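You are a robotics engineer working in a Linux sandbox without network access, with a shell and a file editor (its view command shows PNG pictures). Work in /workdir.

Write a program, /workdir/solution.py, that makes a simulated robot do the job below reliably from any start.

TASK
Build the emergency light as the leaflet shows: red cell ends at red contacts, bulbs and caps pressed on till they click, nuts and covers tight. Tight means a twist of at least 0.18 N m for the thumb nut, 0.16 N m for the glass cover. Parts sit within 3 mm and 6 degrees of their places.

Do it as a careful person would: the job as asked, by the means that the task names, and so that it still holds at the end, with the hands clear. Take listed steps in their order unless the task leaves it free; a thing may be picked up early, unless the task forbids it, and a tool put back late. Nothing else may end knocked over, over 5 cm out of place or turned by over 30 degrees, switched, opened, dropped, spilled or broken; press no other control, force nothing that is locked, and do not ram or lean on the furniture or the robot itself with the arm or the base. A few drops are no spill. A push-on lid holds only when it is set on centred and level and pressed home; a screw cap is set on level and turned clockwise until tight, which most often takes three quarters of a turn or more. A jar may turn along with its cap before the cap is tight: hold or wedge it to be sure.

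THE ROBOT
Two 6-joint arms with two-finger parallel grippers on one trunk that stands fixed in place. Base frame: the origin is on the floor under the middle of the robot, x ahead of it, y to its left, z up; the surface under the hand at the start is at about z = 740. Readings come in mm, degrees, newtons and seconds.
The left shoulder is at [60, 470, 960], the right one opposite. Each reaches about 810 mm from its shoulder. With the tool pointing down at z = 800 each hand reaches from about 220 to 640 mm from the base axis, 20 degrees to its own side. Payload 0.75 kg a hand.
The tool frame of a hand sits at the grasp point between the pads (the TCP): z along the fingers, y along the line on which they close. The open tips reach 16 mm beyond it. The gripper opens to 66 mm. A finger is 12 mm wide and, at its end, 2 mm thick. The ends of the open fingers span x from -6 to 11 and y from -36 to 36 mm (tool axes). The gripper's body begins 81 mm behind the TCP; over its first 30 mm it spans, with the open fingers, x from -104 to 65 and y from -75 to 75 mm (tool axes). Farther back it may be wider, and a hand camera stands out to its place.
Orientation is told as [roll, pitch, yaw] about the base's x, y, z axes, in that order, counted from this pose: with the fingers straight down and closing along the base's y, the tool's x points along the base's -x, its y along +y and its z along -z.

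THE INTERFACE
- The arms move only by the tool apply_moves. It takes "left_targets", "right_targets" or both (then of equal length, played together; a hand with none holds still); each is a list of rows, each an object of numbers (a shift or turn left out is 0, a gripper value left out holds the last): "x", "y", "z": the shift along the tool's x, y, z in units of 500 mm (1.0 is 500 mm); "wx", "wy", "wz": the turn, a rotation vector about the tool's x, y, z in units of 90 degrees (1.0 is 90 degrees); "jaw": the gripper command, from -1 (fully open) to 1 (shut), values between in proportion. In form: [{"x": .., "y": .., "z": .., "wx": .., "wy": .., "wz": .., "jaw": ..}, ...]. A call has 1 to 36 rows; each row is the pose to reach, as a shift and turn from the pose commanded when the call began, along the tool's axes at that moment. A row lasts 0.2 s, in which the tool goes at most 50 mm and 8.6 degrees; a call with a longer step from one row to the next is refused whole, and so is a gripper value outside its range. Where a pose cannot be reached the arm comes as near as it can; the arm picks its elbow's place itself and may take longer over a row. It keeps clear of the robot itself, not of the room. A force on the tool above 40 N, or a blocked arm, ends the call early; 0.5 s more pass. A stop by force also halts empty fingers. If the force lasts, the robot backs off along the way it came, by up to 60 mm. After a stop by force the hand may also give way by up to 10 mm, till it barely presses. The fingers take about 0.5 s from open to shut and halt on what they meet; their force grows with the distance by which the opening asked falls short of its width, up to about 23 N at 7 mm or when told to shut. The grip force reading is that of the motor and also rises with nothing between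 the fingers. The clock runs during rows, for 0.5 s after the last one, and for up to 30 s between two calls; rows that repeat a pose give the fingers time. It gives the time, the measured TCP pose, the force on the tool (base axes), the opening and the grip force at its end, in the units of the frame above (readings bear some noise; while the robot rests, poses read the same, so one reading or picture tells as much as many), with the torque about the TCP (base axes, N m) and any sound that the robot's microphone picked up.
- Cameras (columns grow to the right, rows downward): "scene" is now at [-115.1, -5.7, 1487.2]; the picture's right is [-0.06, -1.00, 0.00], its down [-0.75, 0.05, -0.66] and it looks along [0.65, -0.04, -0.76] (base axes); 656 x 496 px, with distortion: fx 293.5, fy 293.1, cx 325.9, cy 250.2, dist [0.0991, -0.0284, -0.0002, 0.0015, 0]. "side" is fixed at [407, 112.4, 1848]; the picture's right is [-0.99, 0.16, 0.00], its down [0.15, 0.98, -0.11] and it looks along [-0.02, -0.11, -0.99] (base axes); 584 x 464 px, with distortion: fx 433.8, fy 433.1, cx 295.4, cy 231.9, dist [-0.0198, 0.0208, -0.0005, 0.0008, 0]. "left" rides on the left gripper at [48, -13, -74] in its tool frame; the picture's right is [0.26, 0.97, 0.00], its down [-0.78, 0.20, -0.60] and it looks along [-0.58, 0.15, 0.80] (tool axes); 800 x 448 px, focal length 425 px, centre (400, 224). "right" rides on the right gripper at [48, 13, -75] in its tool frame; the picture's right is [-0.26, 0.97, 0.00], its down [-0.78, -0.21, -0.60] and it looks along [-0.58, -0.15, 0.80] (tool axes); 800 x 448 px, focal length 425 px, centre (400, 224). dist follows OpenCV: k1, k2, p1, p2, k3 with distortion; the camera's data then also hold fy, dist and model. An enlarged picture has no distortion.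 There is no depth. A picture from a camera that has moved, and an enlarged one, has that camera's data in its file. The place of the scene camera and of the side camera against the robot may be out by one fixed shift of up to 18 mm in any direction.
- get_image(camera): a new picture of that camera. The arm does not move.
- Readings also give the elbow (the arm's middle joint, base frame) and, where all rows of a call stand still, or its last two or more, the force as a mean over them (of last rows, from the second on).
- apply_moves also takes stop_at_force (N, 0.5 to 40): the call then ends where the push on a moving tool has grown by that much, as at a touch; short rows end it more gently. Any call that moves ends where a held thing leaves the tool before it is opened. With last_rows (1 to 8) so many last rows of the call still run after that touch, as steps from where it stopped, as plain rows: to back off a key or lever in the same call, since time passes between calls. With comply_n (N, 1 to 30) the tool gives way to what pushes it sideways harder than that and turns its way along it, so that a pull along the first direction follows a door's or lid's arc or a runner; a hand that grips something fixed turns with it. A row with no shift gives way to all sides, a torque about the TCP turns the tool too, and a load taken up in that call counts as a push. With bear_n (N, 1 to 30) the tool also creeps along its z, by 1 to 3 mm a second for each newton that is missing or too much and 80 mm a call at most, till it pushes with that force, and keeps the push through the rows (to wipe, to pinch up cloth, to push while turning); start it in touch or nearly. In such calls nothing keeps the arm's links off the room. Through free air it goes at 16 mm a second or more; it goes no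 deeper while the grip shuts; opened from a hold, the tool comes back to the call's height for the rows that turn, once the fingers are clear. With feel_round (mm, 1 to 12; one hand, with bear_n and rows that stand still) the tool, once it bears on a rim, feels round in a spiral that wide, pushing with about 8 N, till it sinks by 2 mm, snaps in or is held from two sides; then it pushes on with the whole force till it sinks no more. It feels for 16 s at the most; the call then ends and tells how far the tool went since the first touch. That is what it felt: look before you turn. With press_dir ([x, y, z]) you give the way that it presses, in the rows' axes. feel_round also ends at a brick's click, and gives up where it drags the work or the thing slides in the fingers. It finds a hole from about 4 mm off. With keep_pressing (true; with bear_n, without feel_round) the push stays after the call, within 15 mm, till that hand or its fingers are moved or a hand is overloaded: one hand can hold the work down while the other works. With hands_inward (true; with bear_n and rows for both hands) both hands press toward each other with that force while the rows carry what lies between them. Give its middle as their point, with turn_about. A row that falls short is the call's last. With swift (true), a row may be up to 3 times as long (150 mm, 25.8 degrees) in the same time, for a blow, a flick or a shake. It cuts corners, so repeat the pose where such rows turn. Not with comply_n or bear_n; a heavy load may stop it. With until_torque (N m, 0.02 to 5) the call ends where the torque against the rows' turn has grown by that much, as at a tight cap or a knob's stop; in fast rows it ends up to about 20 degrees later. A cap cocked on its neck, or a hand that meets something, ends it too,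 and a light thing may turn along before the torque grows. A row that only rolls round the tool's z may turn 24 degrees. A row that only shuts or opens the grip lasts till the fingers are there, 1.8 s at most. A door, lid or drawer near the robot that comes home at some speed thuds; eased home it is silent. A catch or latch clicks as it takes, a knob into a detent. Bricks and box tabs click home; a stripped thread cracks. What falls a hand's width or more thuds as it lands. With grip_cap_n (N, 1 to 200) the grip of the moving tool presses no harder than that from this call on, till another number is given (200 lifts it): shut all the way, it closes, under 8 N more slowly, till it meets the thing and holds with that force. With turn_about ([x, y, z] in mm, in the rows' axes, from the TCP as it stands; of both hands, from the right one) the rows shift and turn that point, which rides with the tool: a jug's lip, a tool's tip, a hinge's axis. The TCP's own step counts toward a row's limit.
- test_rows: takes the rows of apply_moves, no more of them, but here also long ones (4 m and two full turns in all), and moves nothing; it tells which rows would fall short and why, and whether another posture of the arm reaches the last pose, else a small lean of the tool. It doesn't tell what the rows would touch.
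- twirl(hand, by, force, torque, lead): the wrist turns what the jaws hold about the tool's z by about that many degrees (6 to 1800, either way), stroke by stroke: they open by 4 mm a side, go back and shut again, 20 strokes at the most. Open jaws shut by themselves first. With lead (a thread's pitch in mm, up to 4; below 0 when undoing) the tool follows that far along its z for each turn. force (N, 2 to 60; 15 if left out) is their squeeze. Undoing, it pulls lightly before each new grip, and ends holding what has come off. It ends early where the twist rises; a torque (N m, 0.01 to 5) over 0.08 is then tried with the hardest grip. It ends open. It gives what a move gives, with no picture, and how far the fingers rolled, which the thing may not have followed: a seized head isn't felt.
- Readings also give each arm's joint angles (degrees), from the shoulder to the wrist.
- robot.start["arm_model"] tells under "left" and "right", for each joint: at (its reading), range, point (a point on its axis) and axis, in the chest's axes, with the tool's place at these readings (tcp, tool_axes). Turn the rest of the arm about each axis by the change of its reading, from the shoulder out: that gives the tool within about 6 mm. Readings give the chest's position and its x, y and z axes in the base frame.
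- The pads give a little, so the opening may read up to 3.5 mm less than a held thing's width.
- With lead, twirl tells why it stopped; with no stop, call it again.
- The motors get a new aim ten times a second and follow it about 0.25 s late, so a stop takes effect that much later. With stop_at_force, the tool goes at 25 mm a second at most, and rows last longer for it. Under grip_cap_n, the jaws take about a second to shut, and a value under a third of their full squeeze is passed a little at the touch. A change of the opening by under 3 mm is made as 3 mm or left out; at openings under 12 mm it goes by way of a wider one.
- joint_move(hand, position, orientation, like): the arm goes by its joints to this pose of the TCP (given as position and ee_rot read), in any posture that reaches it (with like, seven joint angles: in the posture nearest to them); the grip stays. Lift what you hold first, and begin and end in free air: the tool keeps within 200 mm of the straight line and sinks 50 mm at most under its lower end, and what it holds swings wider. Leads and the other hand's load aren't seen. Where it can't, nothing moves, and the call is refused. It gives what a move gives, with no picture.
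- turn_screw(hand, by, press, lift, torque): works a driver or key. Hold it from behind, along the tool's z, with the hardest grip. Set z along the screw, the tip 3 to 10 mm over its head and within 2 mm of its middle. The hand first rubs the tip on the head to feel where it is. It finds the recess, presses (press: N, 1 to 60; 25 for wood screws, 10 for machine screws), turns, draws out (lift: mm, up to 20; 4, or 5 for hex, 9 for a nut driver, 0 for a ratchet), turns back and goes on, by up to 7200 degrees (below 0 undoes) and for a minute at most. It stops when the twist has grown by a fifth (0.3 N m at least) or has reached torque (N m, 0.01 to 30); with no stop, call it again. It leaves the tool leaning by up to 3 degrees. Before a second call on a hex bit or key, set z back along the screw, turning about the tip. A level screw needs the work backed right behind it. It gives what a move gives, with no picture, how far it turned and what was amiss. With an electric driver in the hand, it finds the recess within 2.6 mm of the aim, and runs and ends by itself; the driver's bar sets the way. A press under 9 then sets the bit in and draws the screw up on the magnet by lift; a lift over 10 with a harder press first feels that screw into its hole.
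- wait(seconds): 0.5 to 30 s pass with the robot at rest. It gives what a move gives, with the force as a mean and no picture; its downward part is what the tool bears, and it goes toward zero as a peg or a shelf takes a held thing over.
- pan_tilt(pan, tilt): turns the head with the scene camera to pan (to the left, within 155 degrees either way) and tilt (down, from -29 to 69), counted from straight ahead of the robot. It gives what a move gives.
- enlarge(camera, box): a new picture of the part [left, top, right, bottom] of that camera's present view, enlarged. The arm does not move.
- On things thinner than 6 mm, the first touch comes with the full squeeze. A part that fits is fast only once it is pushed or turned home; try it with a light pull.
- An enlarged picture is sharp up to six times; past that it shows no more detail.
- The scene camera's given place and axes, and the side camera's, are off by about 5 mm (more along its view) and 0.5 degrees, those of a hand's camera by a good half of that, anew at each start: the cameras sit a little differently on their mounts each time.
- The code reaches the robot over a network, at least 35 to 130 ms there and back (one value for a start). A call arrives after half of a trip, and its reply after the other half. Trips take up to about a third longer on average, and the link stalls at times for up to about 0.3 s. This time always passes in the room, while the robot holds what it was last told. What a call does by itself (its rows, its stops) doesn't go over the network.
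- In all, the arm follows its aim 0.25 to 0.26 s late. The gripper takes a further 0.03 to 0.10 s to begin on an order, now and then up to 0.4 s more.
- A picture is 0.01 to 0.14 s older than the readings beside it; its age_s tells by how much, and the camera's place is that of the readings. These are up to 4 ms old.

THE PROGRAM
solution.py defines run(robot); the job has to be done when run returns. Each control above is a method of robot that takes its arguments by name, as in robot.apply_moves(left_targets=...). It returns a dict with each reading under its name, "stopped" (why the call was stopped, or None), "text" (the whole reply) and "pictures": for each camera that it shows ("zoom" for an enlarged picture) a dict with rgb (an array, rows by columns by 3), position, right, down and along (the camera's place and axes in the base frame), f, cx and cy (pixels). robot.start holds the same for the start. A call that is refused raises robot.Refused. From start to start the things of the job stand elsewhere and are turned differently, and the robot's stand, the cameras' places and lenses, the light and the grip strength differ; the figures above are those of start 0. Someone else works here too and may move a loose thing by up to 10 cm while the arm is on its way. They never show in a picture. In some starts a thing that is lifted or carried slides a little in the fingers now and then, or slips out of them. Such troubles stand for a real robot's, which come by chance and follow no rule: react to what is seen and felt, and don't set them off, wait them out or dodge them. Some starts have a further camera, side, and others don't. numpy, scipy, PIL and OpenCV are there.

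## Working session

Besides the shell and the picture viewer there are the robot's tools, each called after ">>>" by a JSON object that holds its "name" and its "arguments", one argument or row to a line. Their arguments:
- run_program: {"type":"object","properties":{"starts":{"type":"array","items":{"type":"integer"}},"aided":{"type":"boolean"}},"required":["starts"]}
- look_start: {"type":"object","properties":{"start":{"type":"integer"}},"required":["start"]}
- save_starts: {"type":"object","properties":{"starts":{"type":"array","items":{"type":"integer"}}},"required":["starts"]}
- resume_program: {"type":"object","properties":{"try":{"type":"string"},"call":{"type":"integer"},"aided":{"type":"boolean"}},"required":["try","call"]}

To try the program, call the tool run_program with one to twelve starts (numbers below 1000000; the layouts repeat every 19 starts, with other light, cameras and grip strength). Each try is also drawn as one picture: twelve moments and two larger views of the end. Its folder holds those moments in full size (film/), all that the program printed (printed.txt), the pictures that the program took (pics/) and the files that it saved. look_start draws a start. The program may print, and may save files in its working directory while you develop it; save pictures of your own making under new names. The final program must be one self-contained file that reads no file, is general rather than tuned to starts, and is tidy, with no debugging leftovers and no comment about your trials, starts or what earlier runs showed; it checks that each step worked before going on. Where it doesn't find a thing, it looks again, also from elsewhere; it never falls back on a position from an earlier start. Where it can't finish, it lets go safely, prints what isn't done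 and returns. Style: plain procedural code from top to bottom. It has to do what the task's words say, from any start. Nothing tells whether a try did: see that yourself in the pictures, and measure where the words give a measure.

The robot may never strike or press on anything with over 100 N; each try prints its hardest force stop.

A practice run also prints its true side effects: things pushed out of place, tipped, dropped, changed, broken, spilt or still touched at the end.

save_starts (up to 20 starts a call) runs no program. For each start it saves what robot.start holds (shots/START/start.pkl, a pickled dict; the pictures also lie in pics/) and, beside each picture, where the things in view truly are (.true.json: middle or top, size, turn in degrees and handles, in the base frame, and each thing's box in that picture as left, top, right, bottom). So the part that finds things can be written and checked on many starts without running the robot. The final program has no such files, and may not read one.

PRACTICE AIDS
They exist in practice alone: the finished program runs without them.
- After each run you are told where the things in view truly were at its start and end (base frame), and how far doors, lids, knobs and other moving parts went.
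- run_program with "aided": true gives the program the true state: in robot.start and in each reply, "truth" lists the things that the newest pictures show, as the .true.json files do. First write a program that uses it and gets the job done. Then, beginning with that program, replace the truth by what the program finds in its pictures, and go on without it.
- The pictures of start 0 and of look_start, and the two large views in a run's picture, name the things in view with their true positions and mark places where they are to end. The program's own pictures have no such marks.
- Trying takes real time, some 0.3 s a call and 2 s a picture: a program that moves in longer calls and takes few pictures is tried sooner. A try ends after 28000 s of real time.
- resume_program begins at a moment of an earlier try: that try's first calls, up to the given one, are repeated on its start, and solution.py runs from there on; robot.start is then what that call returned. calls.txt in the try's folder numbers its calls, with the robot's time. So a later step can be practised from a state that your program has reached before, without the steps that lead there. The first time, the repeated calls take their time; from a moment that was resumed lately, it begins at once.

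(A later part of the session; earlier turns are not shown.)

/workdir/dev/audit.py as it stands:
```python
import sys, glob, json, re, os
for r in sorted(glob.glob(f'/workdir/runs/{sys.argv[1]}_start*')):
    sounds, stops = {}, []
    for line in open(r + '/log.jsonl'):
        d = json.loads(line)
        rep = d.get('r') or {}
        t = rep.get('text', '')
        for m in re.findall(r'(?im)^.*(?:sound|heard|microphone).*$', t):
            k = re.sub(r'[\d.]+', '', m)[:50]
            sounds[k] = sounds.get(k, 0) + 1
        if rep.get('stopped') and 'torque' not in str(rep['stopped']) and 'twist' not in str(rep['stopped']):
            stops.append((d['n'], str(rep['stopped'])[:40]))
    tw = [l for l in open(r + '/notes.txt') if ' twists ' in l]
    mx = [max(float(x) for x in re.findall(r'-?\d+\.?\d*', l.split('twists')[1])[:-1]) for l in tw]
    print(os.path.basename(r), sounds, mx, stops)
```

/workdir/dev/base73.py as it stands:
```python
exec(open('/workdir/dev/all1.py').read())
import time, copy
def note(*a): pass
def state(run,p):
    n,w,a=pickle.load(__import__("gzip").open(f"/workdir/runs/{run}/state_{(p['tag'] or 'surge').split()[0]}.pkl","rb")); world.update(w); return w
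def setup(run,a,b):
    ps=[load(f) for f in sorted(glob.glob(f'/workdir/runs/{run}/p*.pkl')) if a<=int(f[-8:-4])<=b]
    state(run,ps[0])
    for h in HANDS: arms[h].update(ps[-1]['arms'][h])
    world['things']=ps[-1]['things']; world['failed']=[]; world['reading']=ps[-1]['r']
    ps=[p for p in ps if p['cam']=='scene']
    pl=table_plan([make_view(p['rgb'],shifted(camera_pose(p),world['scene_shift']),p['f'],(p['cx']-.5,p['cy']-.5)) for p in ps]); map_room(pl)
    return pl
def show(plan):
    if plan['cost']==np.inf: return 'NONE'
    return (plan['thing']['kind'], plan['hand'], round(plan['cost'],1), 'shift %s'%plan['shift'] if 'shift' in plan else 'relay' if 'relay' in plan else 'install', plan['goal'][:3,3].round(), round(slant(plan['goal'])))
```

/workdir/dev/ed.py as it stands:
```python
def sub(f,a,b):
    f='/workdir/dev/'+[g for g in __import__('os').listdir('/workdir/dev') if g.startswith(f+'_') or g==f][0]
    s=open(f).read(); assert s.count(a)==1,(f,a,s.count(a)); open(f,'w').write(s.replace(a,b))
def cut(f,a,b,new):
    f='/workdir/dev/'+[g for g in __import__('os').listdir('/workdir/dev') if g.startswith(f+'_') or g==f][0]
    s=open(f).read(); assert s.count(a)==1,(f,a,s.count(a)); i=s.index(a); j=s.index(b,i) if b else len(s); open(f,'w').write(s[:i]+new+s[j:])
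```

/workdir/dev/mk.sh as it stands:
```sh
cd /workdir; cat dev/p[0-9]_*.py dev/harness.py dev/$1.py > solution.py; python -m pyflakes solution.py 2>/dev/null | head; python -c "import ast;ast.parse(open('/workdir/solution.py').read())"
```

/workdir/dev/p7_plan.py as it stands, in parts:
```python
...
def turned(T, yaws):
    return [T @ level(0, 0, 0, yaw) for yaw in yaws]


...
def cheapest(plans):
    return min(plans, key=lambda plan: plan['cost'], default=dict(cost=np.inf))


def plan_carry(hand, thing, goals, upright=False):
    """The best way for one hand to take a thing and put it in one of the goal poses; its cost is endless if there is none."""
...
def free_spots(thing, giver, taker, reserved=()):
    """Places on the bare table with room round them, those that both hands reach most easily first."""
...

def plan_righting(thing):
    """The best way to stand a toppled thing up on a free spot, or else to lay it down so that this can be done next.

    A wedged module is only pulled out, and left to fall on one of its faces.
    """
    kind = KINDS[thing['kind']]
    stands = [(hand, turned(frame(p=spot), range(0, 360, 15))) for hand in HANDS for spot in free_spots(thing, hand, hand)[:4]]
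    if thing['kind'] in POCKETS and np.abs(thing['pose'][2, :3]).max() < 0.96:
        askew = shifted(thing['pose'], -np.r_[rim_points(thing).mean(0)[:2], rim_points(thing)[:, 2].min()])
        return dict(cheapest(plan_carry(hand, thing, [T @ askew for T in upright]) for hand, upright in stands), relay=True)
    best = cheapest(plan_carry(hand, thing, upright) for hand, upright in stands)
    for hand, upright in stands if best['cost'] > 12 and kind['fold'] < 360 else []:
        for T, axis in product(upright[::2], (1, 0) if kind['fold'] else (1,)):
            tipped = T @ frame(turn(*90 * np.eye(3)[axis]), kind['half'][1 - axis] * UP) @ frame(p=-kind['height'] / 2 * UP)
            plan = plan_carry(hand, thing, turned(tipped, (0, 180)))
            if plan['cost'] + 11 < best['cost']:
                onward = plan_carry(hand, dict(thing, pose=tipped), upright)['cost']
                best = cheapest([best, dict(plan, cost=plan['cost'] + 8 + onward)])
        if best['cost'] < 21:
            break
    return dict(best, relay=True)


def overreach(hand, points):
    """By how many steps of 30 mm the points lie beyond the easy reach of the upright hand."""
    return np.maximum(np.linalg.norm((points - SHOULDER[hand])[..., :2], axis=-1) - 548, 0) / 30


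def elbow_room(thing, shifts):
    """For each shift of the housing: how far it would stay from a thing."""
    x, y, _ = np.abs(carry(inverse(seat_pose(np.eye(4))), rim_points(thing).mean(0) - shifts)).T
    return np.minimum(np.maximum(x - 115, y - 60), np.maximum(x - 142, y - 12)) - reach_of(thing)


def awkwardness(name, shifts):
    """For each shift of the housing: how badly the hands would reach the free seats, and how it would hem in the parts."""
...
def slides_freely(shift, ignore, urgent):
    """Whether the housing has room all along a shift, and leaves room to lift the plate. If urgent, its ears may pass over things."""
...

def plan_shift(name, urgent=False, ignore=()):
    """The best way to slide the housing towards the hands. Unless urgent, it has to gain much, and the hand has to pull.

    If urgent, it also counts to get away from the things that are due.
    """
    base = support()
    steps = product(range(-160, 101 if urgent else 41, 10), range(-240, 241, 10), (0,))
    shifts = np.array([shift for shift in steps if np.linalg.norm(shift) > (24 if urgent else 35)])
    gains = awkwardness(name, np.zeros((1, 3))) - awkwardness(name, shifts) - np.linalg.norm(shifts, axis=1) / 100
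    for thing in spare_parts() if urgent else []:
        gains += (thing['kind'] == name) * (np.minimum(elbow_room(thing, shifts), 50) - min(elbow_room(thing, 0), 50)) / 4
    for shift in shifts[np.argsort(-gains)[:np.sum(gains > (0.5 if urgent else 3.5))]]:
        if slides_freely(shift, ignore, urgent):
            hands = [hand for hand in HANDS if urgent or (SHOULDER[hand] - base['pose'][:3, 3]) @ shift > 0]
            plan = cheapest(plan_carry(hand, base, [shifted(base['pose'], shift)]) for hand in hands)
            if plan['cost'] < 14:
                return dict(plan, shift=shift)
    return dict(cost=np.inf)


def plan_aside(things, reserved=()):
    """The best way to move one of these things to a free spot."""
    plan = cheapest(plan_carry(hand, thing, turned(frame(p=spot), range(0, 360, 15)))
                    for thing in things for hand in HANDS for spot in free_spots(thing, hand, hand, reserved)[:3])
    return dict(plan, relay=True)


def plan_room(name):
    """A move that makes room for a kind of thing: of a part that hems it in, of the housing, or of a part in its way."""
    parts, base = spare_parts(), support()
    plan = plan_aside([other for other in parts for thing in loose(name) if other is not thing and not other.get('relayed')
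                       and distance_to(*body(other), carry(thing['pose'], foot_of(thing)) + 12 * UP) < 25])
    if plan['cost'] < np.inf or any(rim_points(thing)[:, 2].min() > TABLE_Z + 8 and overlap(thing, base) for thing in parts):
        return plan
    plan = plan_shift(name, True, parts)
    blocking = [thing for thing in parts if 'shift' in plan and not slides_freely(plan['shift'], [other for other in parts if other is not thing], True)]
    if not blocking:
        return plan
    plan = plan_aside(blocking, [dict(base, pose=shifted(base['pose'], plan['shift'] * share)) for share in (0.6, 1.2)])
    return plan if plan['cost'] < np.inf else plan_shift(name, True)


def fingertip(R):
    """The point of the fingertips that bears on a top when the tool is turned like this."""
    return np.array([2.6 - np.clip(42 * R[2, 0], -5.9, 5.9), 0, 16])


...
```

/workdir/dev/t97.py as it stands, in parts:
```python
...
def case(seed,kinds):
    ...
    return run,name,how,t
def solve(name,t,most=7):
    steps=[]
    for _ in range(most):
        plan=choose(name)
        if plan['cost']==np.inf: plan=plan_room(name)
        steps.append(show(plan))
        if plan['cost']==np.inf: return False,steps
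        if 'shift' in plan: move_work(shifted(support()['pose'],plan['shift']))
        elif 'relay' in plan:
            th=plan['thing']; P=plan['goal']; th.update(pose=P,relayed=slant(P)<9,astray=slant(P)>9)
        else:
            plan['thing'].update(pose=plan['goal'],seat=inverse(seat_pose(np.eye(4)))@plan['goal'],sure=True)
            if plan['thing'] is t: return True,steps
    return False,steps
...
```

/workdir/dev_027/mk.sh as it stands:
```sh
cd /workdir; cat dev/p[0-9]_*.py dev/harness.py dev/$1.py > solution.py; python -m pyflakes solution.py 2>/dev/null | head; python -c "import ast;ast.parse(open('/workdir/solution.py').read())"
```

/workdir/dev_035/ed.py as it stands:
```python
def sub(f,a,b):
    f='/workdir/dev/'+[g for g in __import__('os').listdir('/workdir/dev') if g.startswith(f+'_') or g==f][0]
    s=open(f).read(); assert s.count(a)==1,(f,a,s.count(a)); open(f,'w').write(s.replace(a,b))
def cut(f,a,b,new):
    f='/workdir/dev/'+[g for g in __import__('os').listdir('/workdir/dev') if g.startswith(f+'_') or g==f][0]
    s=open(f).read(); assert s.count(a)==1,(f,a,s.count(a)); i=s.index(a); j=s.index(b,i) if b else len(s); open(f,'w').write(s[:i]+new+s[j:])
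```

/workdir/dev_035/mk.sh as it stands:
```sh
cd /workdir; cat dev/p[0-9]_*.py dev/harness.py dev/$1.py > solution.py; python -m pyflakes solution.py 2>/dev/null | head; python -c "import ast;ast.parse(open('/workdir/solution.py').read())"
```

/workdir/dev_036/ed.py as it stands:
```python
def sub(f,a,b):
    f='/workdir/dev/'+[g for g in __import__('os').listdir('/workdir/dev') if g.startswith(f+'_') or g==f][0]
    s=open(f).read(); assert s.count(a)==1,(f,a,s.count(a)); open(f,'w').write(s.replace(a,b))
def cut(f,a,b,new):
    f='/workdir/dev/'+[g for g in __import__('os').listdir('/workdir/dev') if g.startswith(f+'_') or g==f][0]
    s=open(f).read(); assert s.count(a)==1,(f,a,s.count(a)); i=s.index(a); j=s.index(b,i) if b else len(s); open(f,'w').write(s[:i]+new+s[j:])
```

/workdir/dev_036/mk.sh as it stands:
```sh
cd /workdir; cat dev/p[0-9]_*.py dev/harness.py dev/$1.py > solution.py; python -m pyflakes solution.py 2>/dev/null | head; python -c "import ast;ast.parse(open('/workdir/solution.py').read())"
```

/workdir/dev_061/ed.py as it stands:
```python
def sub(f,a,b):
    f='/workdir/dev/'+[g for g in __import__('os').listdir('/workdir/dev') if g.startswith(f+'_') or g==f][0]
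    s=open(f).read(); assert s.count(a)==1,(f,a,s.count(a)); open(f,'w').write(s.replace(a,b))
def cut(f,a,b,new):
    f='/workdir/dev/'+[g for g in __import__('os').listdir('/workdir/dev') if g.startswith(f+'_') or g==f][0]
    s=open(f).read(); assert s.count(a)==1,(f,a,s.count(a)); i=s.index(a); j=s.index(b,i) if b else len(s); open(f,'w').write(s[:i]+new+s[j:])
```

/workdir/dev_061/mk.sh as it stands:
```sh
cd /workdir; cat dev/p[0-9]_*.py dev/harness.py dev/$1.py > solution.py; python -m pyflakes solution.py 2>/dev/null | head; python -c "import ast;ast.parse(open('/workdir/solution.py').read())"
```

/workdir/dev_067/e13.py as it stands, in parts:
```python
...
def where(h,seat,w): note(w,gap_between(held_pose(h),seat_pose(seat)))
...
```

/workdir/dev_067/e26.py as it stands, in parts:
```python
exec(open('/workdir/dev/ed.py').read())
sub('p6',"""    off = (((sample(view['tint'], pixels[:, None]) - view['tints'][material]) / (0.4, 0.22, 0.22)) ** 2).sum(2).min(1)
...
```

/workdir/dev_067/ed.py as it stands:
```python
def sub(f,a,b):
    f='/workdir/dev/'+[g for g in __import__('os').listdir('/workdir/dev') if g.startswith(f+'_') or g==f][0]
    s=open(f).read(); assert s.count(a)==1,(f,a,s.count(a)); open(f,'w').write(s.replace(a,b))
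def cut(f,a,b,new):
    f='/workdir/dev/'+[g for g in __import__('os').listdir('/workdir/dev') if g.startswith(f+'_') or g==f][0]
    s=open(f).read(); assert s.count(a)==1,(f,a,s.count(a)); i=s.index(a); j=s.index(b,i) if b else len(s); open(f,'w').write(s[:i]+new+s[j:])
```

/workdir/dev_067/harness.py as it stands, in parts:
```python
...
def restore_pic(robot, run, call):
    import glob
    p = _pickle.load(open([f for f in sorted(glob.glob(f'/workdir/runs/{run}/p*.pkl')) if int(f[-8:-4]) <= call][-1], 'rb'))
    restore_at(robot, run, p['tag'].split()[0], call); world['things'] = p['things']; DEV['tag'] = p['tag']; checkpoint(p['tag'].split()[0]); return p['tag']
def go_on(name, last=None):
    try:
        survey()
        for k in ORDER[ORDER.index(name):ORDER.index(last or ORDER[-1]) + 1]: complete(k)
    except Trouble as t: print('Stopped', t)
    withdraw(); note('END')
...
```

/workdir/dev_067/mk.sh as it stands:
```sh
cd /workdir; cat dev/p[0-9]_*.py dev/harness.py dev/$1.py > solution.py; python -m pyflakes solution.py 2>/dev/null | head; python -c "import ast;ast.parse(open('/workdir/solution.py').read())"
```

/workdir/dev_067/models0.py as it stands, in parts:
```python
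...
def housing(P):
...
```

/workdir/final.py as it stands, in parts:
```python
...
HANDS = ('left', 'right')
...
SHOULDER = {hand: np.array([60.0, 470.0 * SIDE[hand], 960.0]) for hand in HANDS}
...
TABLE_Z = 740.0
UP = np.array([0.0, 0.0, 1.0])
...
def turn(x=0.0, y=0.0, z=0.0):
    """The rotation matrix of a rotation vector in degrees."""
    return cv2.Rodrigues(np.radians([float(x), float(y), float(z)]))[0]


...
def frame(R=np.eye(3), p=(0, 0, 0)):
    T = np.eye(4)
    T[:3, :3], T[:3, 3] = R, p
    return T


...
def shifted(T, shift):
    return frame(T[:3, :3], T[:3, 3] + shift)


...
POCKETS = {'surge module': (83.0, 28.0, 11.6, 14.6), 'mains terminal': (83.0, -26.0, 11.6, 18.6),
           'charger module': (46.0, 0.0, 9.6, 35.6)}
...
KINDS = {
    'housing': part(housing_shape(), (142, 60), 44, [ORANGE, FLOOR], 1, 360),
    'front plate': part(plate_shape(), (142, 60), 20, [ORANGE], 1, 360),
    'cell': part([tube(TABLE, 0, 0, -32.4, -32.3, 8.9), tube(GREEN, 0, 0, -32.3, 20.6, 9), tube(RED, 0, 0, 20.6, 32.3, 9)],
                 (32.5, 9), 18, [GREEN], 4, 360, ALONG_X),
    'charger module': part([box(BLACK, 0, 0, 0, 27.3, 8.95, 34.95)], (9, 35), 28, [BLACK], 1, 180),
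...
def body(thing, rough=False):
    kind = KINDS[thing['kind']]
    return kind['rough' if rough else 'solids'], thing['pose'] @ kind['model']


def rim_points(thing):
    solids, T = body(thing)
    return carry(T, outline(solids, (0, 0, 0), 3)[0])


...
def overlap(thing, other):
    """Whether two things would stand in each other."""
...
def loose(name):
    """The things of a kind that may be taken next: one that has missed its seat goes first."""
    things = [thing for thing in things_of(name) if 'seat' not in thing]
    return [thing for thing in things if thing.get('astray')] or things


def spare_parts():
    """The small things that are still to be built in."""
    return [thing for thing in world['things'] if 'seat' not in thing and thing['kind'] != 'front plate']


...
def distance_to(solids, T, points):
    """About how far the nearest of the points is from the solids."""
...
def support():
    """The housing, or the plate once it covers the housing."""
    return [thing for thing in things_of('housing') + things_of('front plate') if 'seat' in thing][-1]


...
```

View /workdir/v.png

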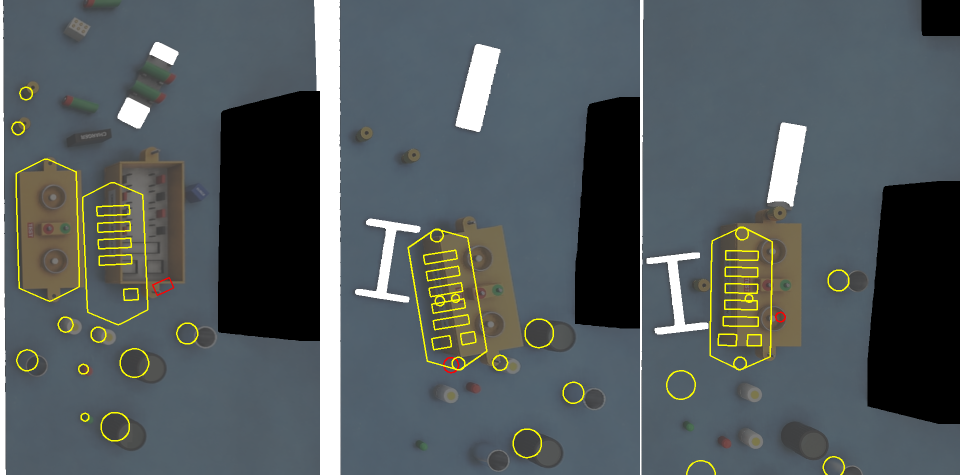

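```bash
cd /workdir && export OMP_NUM_THREADS=1 && python - <<'EOF'
exec(open('/workdir/dev/ed.py').read())
cut('p7', "def plan_shift(name, urgent=False, ignore=()):", "def plan_aside", '''def plan_shift(name, urgent=False, ignore=()):
    """The best way to slide the housing towards the hands. Unless urgent, it has to gain much, and the hand has to pull.

    If urgent, it also counts to get away from the things that are due; the housing may brush them, but not run into them.
    """
    base, due = support(), [thing for thing in spare_parts() if urgent and thing['kind'] == name]
    steps = product(range(-160, 101 if urgent else 41, 10), range(-240, 241, 10), (0,))
    shifts = np.array([shift for shift in steps if np.linalg.norm(shift) > (24 if urgent else 35)])
    gains = awkwardness(name, np.zeros((1, 3))) - awkwardness(name, shifts) - np.linalg.norm(shifts, axis=1) / 100
    for thing in due:
        rooms = np.minimum([elbow_room(thing, shifts * share) for share in np.linspace(0, 1, 16)], 50)
        gains += np.where(rooms.min(0) > np.minimum(rooms[0], 10) - 3, (rooms[-1] - rooms[0]) / 4, -np.inf)
    for shift in shifts[np.argsort(-gains)[:np.sum(gains > (0.5 if urgent else 3.5))]]:
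        if slides_freely(shift, [*ignore, *due], urgent):
            hands = [hand for hand in HANDS if urgent or (SHOULDER[hand] - base['pose'][:3, 3]) @ shift > 0]
            plan = cheapest(plan_carry(hand, base, [shifted(base['pose'], shift)]) for hand in hands)
            if plan['cost'] < 14:
                return dict(plan, shift=shift)
    return dict(cost=np.inf)


''')
cut('p7', "    blocking = [thing for thing in parts if 'shift' in plan", "    if not blocking", '''    blocking = [thing for thing in parts if 'shift' in plan and thing['kind'] != name
                and not slides_freely(plan['shift'], [other for other in parts if other is not thing], True)]
''')
EOF
sed -i 's/def solve(name,t,most=7)/def solve(name,t,most=12)/' dev/t97.py
K="cell,surge module,charger module,mains terminal,thumb nut,thumb nut,green cap,red cap,bulb,glass cover,glass cover"
(timeout 1500 python dev/t97.py 8,105,114,11,3,17,18,19,20,21,22,23,24,25,26,27,28,29,30,31,32,33,34,35,36,37,38,39,40,41,42,43,44,45,46,47,48,49,50 60 "$K" > v/o1.txt 2>&1 &  timeout 1500 python dev/t97.py 125 60 "$K" > v/o2.txt 2>&1 &) ; sleep 575; cat v/o1.txt v/o2.txt | wc -l; head -5 v/o1.txt | cut -c1-190;  cat v/o1.txt v/o2.txt | grep -v OK | cut -c1-190
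```

```text
19
8 OK   149 mains terminal stand [110.  81.] 15s housi shift 4 | charg relay 0 | housi shift 0 | mains relay 11 | mains install 3
105 FAIL 144 red cap head [36. 79.] 142s bulb relay 0 | front shift 2 | bulb relay 0 | bulb relay 0 | bulb relay 0 | bulb relay 0 | bulb relay 0 | bulb relay 0 | bulb relay 0 | bulb relay 0 
114 FAIL 142 bulb head [130. -15.] 19s NONE
11 FAIL 142 surge module head [115.  81.] 347s bulb relay 1 | glass relay 6 | bulb relay 0 | refle relay 0 | red c relay 2 | housi shift 1 | housi shift 0 | NONE
105 FAIL 144 red cap head [36. 79.] 142s bulb relay 0 | front shift 2 | bulb relay 0 | bulb relay 0 | bulb relay 0 | bulb relay 0 | bulb relay 0 | bulb relay 0 | bulb relay 0 | bulb relay 0 
114 FAIL 142 bulb head [130. -15.] 19s NONE
11 FAIL 142 surge module head [115.  81.] 347s bulb relay 1 | glass relay 6 | bulb relay 0 | refle relay 0 | red c relay 2 | housi shift 1 | housi shift 0 | NONE
136 FAIL 152 surge module lie [-59.  81.] 67s NONE
```

```bash
cd /workdir && export OMP_NUM_THREADS=1 && pkill -f t97.py; cat v/o1.txt v/o2.txt | wc -l; cat v/o1.txt v/o2.txt | grep -v OK | cut -c1-100; python - <<'EOF'
exec(open('/workdir/dev/ed.py').read())
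sub('p7', "def plan_shift(name, urgent=False, ignore=()):", '''def hemmed(name):
    """The things of a kind that lie close beside the housing."""
    return [thing for thing in spare_parts() if thing['kind'] == name and elbow_room(thing, 0) < 25]


def plan_shift(name, urgent=False, ignore=()):''')
sub('p7', "    If urgent, it also counts to get away from the things that are due; the housing may brush them, but not run into them.\n", "    If urgent, it counts most to get away from things that it hems in; it may brush them, but not run into them.\n")
sub('p7', "    base, due = support(), [thing for thing in spare_parts() if urgent and thing['kind'] == name]\n", "    base, close = support(), hemmed(name) if urgent else []\n")
sub('p7', "    for thing in due:\n", "    for thing in close:\n")
sub('p7', "(rooms[-1] - rooms[0]) / 4, -np.inf)", "(rooms[-1] - rooms[0]) / 1.5, -np.inf)")
sub('p7', "[*ignore, *due]", "[*ignore, *close]")
cut('p7', "def plan_room(name):", "def fingertip", '''def plan_room(name):
    """A move that makes room for a kind of thing: of a part that hems it in, of the housing, or of a part in its way."""
    base, close = support(), hemmed(name)
    parts = [thing for thing in spare_parts() if not thing.get('relayed') and not any(thing is other for other in close)]
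    plan = plan_aside([other for other in parts for thing in loose(name)
                       if other is not thing and distance_to(*body(other), rim_points(thing)) < 25])
    riding = any(rim_points(thing)[:, 2].min() > TABLE_Z + 8 and overlap(thing, base) for thing in spare_parts())
    if plan['cost'] < np.inf or riding:
        return plan
    plan = plan_shift(name, True, parts)
    blocking = [thing for thing in parts if 'shift' in plan
                and not slides_freely(plan['shift'], close + [other for other in parts if other is not thing], True)]
    if not blocking:
        return plan
    plan = plan_aside(blocking, [dict(base, pose=shifted(base['pose'], plan['shift'] * share)) for share in (0.6, 1.2)])
    return plan if plan['cost'] < np.inf else plan_shift(name, True)


''')
cut('p7', "def plan_righting(thing):", "def overreach", '''def plan_move(thing, stands):
    """The best way to bring a toppled thing, just as it lies, to one of the stands = [(hand, poses)]."""
    as_it_lies = shifted(thing['pose'], -np.r_[rim_points(thing).mean(0)[:2], rim_points(thing)[:, 2].min()])
    return dict(cheapest(plan_carry(hand, thing, [T @ as_it_lies for T in poses]) for hand, poses in stands), relay=True)


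def plan_righting(thing):
    """The best way to stand a toppled thing up on a free spot, or else to lay it down so that this can be done next.

    A wedged module is only pulled out, and left to fall on one of its faces.
    """
    kind = KINDS[thing['kind']]
    stands = [(hand, turned(frame(p=spot), range(0, 360, 15))) for hand in HANDS for spot in free_spots(thing, hand, hand)[:4]]
    if thing['kind'] in POCKETS and np.abs(thing['pose'][2, :3]).max() < 0.96:
        return plan_move(thing, stands)
    best = cheapest(plan_carry(hand, thing, upright) for hand, upright in stands)
    for hand, upright in stands if best['cost'] > 12 and kind['fold'] < 360 else []:
        for T, axis in product(upright[::2], (1, 0) if kind['fold'] else (1,)):
            tipped = T @ frame(turn(*90 * np.eye(3)[axis]), kind['half'][1 - axis] * UP) @ frame(p=-kind['height'] / 2 * UP)
            plan = plan_carry(hand, thing, turned(tipped, (0, 180)))
            if plan['cost'] + 11 < best['cost']:
                onward = plan_carry(hand, dict(thing, pose=tipped), upright)['cost']
                best = cheapest([best, dict(plan, cost=plan['cost'] + 8 + onward)])
        if best['cost'] < 21:
            break
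    return dict(best, relay=True) if best['cost'] < np.inf else plan_move(thing, stands)


''')
EOF
K="cell,surge module,charger module,mains terminal,thumb nut,thumb nut,green cap,red cap,bulb,glass cover,glass cover"
(timeout 560 python dev/t97.py 105,114,0,8 60 "$K" > v/o1.txt 2>&1 &  timeout 560 python dev/t97.py 136,11 60 "$K" > v/o2.txt 2>&1 ; wait) ;  cat v/o1.txt v/o2.txt | cut -c1-230
```

```text
23
105 FAIL 144 red cap head [36. 79.] 142s bulb relay 0 | front shift 2 | bulb relay 0 | bulb relay 0 
114 FAIL 142 bulb head [130. -15.] 19s NONE
11 FAIL 142 surge module head [115.  81.] 347s bulb relay 1 | glass relay 6 | bulb relay 0 | refle r
136 FAIL 152 surge module lie [-59.  81.] 67s NONE
105 OK   144 red cap head [36. 79.] 83s red c relay 3 | red c relay 19 | red c relay 5 | red c install 2
114 OK   142 bulb head [130. -15.] 41s front shift 11 | bulb relay 14 | bulb relay 2 | front shift 11 | front shift 4 | bulb install 1
0 OK   151 red cap lie [-115.   80.] 50s front shift 1 | red c relay 14 | red c relay 5 | red c install 2
8 OK   149 mains terminal stand [110.  81.] 11s housi shift 4 | charg relay 0 | housi shift 0 | mains relay 11 | mains install 3
136 FAIL 152 surge module lie [-59.  81.] 105s NONE
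11 OK   142 surge module head [115.  81.] 96s surge relay 8 | surge relay 21 | surge relay 6 | surge install 3
```

```bash
cd /workdir && export OMP_NUM_THREADS=1 && K="cell,surge module,charger module,mains terminal,thumb nut,thumb nut,green cap,red cap,bulb,glass cover,glass cover" && (timeout 1700 python dev/t97.py 200 80 "$K" > v/o2.txt 2>&1 &) ; python dev/t98.py 136; cat > dev/t99.py <<'EOF'
exec(open('/workdir/dev/t97.py').read().split("if __name__=='__main__':\n    kinds")[0])
K="cell,surge module,charger module,mains terminal,thumb nut,thumb nut,green cap,red cap,bulb,glass cover,glass cover".split(',')
for seed in map(int,sys.argv[1:]):
    run,name,how,t=case(seed,K); parts=spare_parts(); base=support()
    steps = product(range(-160, 101, 10), range(-240, 241, 10), (0,))
    shifts = np.array([shift for shift in steps if np.linalg.norm(shift) > 24])
    gains = awkwardness(name, np.zeros((1, 3))) - awkwardness(name, shifts) - np.linalg.norm(shifts, axis=1) / 100
    rooms = np.minimum([elbow_room(t, shifts * share) for share in np.linspace(0, 1, 16)], 50)
    g2= np.where(rooms.min(0) > np.minimum(rooms[0], 10) - 3, (rooms[-1] - rooms[0]) / 1.5, -np.inf)
    free=np.array([slides_freely(s,parts,True) for s in shifts]); print(seed,'free',free.sum(), 'room now',elbow_room(t,0))
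    for i in np.argsort(-(gains+g2)*1.0+1000*~free)[:4]: print(shifts[i],free[i],gains[i].round(1),g2[i].round(1),[plan_carry(h,base,[shifted(base['pose'],shifts[i])])['cost'] for h in HANDS])
EOF
python dev/t99.py 136
```

```text
136 free 205 room now 2.749689799599917
[-90   0   0] False 7.8 31.5 [np.float64(0.6504913127872011), np.float64(3.1420199628886745)]
[-80  10   0] False 7.8 31.5 [np.float64(0.27589879062743594), np.float64(2.5836669778433783)]
[-70  30   0] False 7.8 31.5 [np.float64(0.2873234286302204), np.float64(2.964669970602609)]
[-80  20   0] False 7.8 31.5 [np.float64(0.279052894631993), np.float64(2.9852600989865503)]
```

View /workdir/v.png

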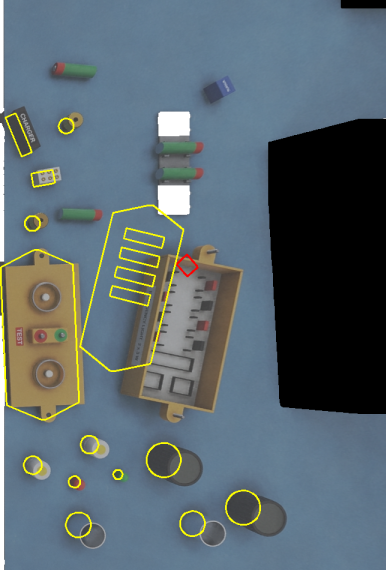

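```bash
cd /workdir && cat > dev/r2.py <<'EOF'
def run(robot):
    restore_pic(robot, '071_start150', 426)
    go_on('thumb nut')
EOF
sh dev/mk.sh r2
```

```text
(no output)
```

>>> {"name": "resume_program", "arguments": {
  "try": "runs/071_start150",
  "call": 426
}}

```text
start 150: the program ran to its end; ended at 2201 s after 777 calls; force stops 0; side effects: none; picture: runs/072_start150/film.png
truly, at the start (base frame, mm): emergency light housing middle [456.0, 77.0, 770.0], turned -92.0 degrees; battery cell middle [368.0, 457.0, 749.0], turned 26.0 degrees; battery cell middle [475.0, 382.0, 754.0], turned 3.0 degrees; battery cell middle [477.0, 340.0, 754.0], turned 3.0 degrees; battery cell middle [625.0, 192.0, 749.0], turned 94.0 degrees; charger module middle [413.0, 360.0, 754.0], turned 8.0 degrees; mains terminal middle [615.0, 463.0, 749.0], turned -147.0 degrees; surge module middle [361.0, 578.0, 752.0], turned 0.0 degrees; front plate middle [298.0, 156.0, 765.0], turned -90.0 degrees; spot reflector middle [473.0, -167.0, 757.0], turned -88.0 degrees; spot reflector middle [398.0, -181.0, 757.0], turned 1.0 degrees; thumb nut middle [315.0, 342.0, 752.0], turned 154.0 degrees; spot bulb middle [354.0, -47.0, 753.0], turned -75.0 degrees; glass cover middle [575.0, -15.0, 760.0], turned -59.0 degrees; thumb nut middle [256.0, 435.0, 752.0], turned 161.0 degrees; spot bulb middle [593.0, -126.0, 753.0], turned 9.0 degrees
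truly, at the end (base frame, mm): emergency light housing middle [412.0, 145.0, 770.0], turned -100.0 degrees; battery cell middle [429.0, 230.0, 761.0], turned -10.0 degrees; battery cell middle [417.0, 164.0, 761.0], turned -10.0 degrees; battery cell middle [411.0, 132.0, 761.0], turned 170.0 degrees; battery cell middle [423.0, 197.0, 761.0], turned 170.0 degrees; charger module middle [404.0, 100.0, 766.0], turned 80.0 degrees; mains terminal middle [372.0, 68.0, 761.0], turned -100.0 degrees; surge module middle [425.0, 58.0, 764.0], turned 80.0 degrees; front plate middle [412.0, 146.0, 797.0], turned -101.0 degrees; spot reflector middle [401.0, 85.0, 805.0], turned -28.0 degrees; spot reflector middle [424.0, 206.0, 805.0], turned 51.0 degrees; thumb nut middle [436.0, 273.0, 800.0], turned -18.0 degrees; spot bulb middle [424.0, 207.0, 801.0], turned -74.0 degrees; glass cover middle [401.0, 85.0, 808.0], turned 93.0 degrees; thumb nut middle [389.0, 17.0, 800.0], turned -143.0 degrees; spot bulb middle [401.0, 85.0, 801.0], turned 43.0 degrees
Trying again: the fingers do not get round the glass cover.
Trying again: something has slipped out of the left hand.
Trying again: the glass cover has turned in the fingers.
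Trying again: something has slipped out of the left hand.
```

```bash
cd /workdir; pkill -f t97.py; cp -r dev dev_072; wc -l < v/o2.txt; grep -v OK v/o2.txt | cut -c1-200; grep "=====\|TROUBLE\|examined" runs/072_start150/notes.txt | cut -c1-120; python dev/audit.py 072
```

```text
43
213 FAIL 143 red cap lie [128.  -2.] 52s NONE
446 t720 examined thumb nut [497.5 -17.3 770.0] 0.19 [478.5 -29.7 792.8] 123.53
455 t772 examined thumb nut [518.6 180.3 770.0] 0.28 [512.4 195.8 781.5] 93.07
464 t822 examined thumb nut [429.4 193.7 770.0] 0.22 [411.1 186.1 785.0] 92.05
495 t933 examined thumb nut [403.1 -46.5 770.0] 0.57 [408.6 -32.0 753.0] 90.00
495 t933 ===== thumb nut left shift 0.78 8.00 [445.1 88.9] [435.1 148.9] [42.3 35.0 89.3 -6.6 49.8 39.1]
514 t992 ===== thumb nut left relay 16.10 104.00 [408.6 -32.0] [334.0 269.6] [42.5 24.4 122.4 -22.7 38.7 120.3]
541 t1067 examined thumb nut [340.2 281.0 763.9] 0.62 [334.8 271.6 753.0] 89.98
541 t1067 ===== thumb nut left relay 4.41 48.00 [334.8 271.6] [330.0 320.0] [9.9 41.3 105.3 29.1 76.0 -158.9]
557 t1122 ===== thumb nut left  2.07 0.00 [329.7 320.5] [413.2 9.4] [52.5 57.3 44.8 -0.5 78.2 0.1]
640 t1274 ===== green cap right relay 7.17 0.00 [250.6 -191.5] [300.0 10.0] [62.7 51.5 65.9 3.2 62.1 2.4]
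657 t1304 ===== green cap left  2.05 0.00 [301.1 9.9] [435.4 137.5] [41.5 38.5 78.4 -0.5 63.4 -1.1]
682 t1341 ===== red cap left  5.18 24.00 [310.2 -133.1] [403.1 144.0] [43.6 22.6 111.1 -1.4 22.8 1.3]
704 t1368 ===== bulb left  1.96 8.00 [356.5 -50.6] [432.7 200.8] [35.3 27.8 99.7 0.9 45.1 -8.7]
726 t1396 ===== bulb right  3.68 24.00 [599.2 -131.4] [405.3 80.1] [56.5 54.1 52.3 6.0 49.4 -7.5]
759 t1445 ===== reflector right  2.89 24.00 [478.0 -169.9] [405.7 79.9] [56.5 53.5 52.3 6.0 49.8 -7.4]
776 t1464 ===== reflector right relay 3.14 0.00 [399.3 -184.8] [300.0 0.0] [62.2 48.1 69.4 3.2 62.0 1.9]
791 t1482 ===== reflector left  0.02 0.00 [302.0 -0.4] [433.4 201.0] [35.6 31.7 91.1 -0.4 57.7 7.5]
814 t1518 ===== glass cover right relay 3.16 0.00 [535.3 -305.5] [290.0 10.0] [63.7 49.9 67.7 3.2 62.0 3.3]
830 t1543 ===== glass cover left  0.04 0.00 [292.0 9.7] [432.5 200.8] [35.8 31.8 92.7 -0.6 55.7 7.8]
880 t1641 ===== glass cover right relay 9.39 32.00 [579.6 -18.7] [290.0 10.0] [54.7 40.4 94.1 51.6 32.6 -89.4]
885 t1654 TROUBLE the fingers do not get round the glass cover 
893 t1661 ===== glass cover right relay 11.99 32.00 [579.6 -18.7] [280.0 10.0] [52.3 52.5 69.4 38.2 66.5 65.2]
909 t1692 ===== glass cover left  0.02 0.00 [280.9 12.2] [403.8 82.2] [48.4 41.9 73.8 -0.4 64.6 7.4]
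920 t1713 TROUBLE something has slipped out of the left hand 
940 t1748 examined glass cover [283.8 -8.3 770.0] 0.77 [284.0 -8.1 781.4] 179.81
940 t1748 ===== glass cover left relay 17.91 152.00 [284.0 -8.1] [310.0 317.3] [1.8 39.2 122.8 54.8 71.7 -163.6]
970 t1838 examined glass cover [300.4 299.3 778.6] 0.82 [316.0 312.1 768.6] 90.08
970 t1838 ===== glass cover left relay 2.41 40.00 [316.0 312.1] [320.0 370.0] [18.8 38.5 104.9 2.2 76.9 2.0]
988 t1896 ===== glass cover left  0.03 0.00 [322.7 368.7] [403.8 82.2] [48.4 41.9 73.8 -0.4 64.6 7.4]
997 t1905 TROUBLE the glass cover has turned in the fingers 
998 t1910 TROUBLE something has slipped out of the left hand 
1021 t1947 examined glass cover [315.9 369.8 770.0] 0.87 [318.3 371.0 739.6] 0.00
1021 t1947 ===== glass cover left  3.41 0.00 [318.3 371.0] [403.8 82.2] [48.4 41.9 73.8 -0.4 64.6 7.4]
072_start150 {'heard: snap': 4} [32.3, 40.0, 16.0, 13.3, 12.0, 28.0] [(920, 'stopped in row 4 (left hand): the held t'), (998, 'stopped in row 1 (left hand): the held t')]
```

```bash
cd /workdir && sh dev/mk.sh full && python dev/strip.py && rm -rf runs/03[0-9]_* && pgrep -fa t97
```

```text
LONG     """Whether the housing has room all along a shift, and leaves room to lift the plate. If urgent, its ears may pass over things."""
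undefined set()
2329 lines; longest [130, 130, 130, 130, 134] over 140: 0 over 130: 1 over 120: 97
```

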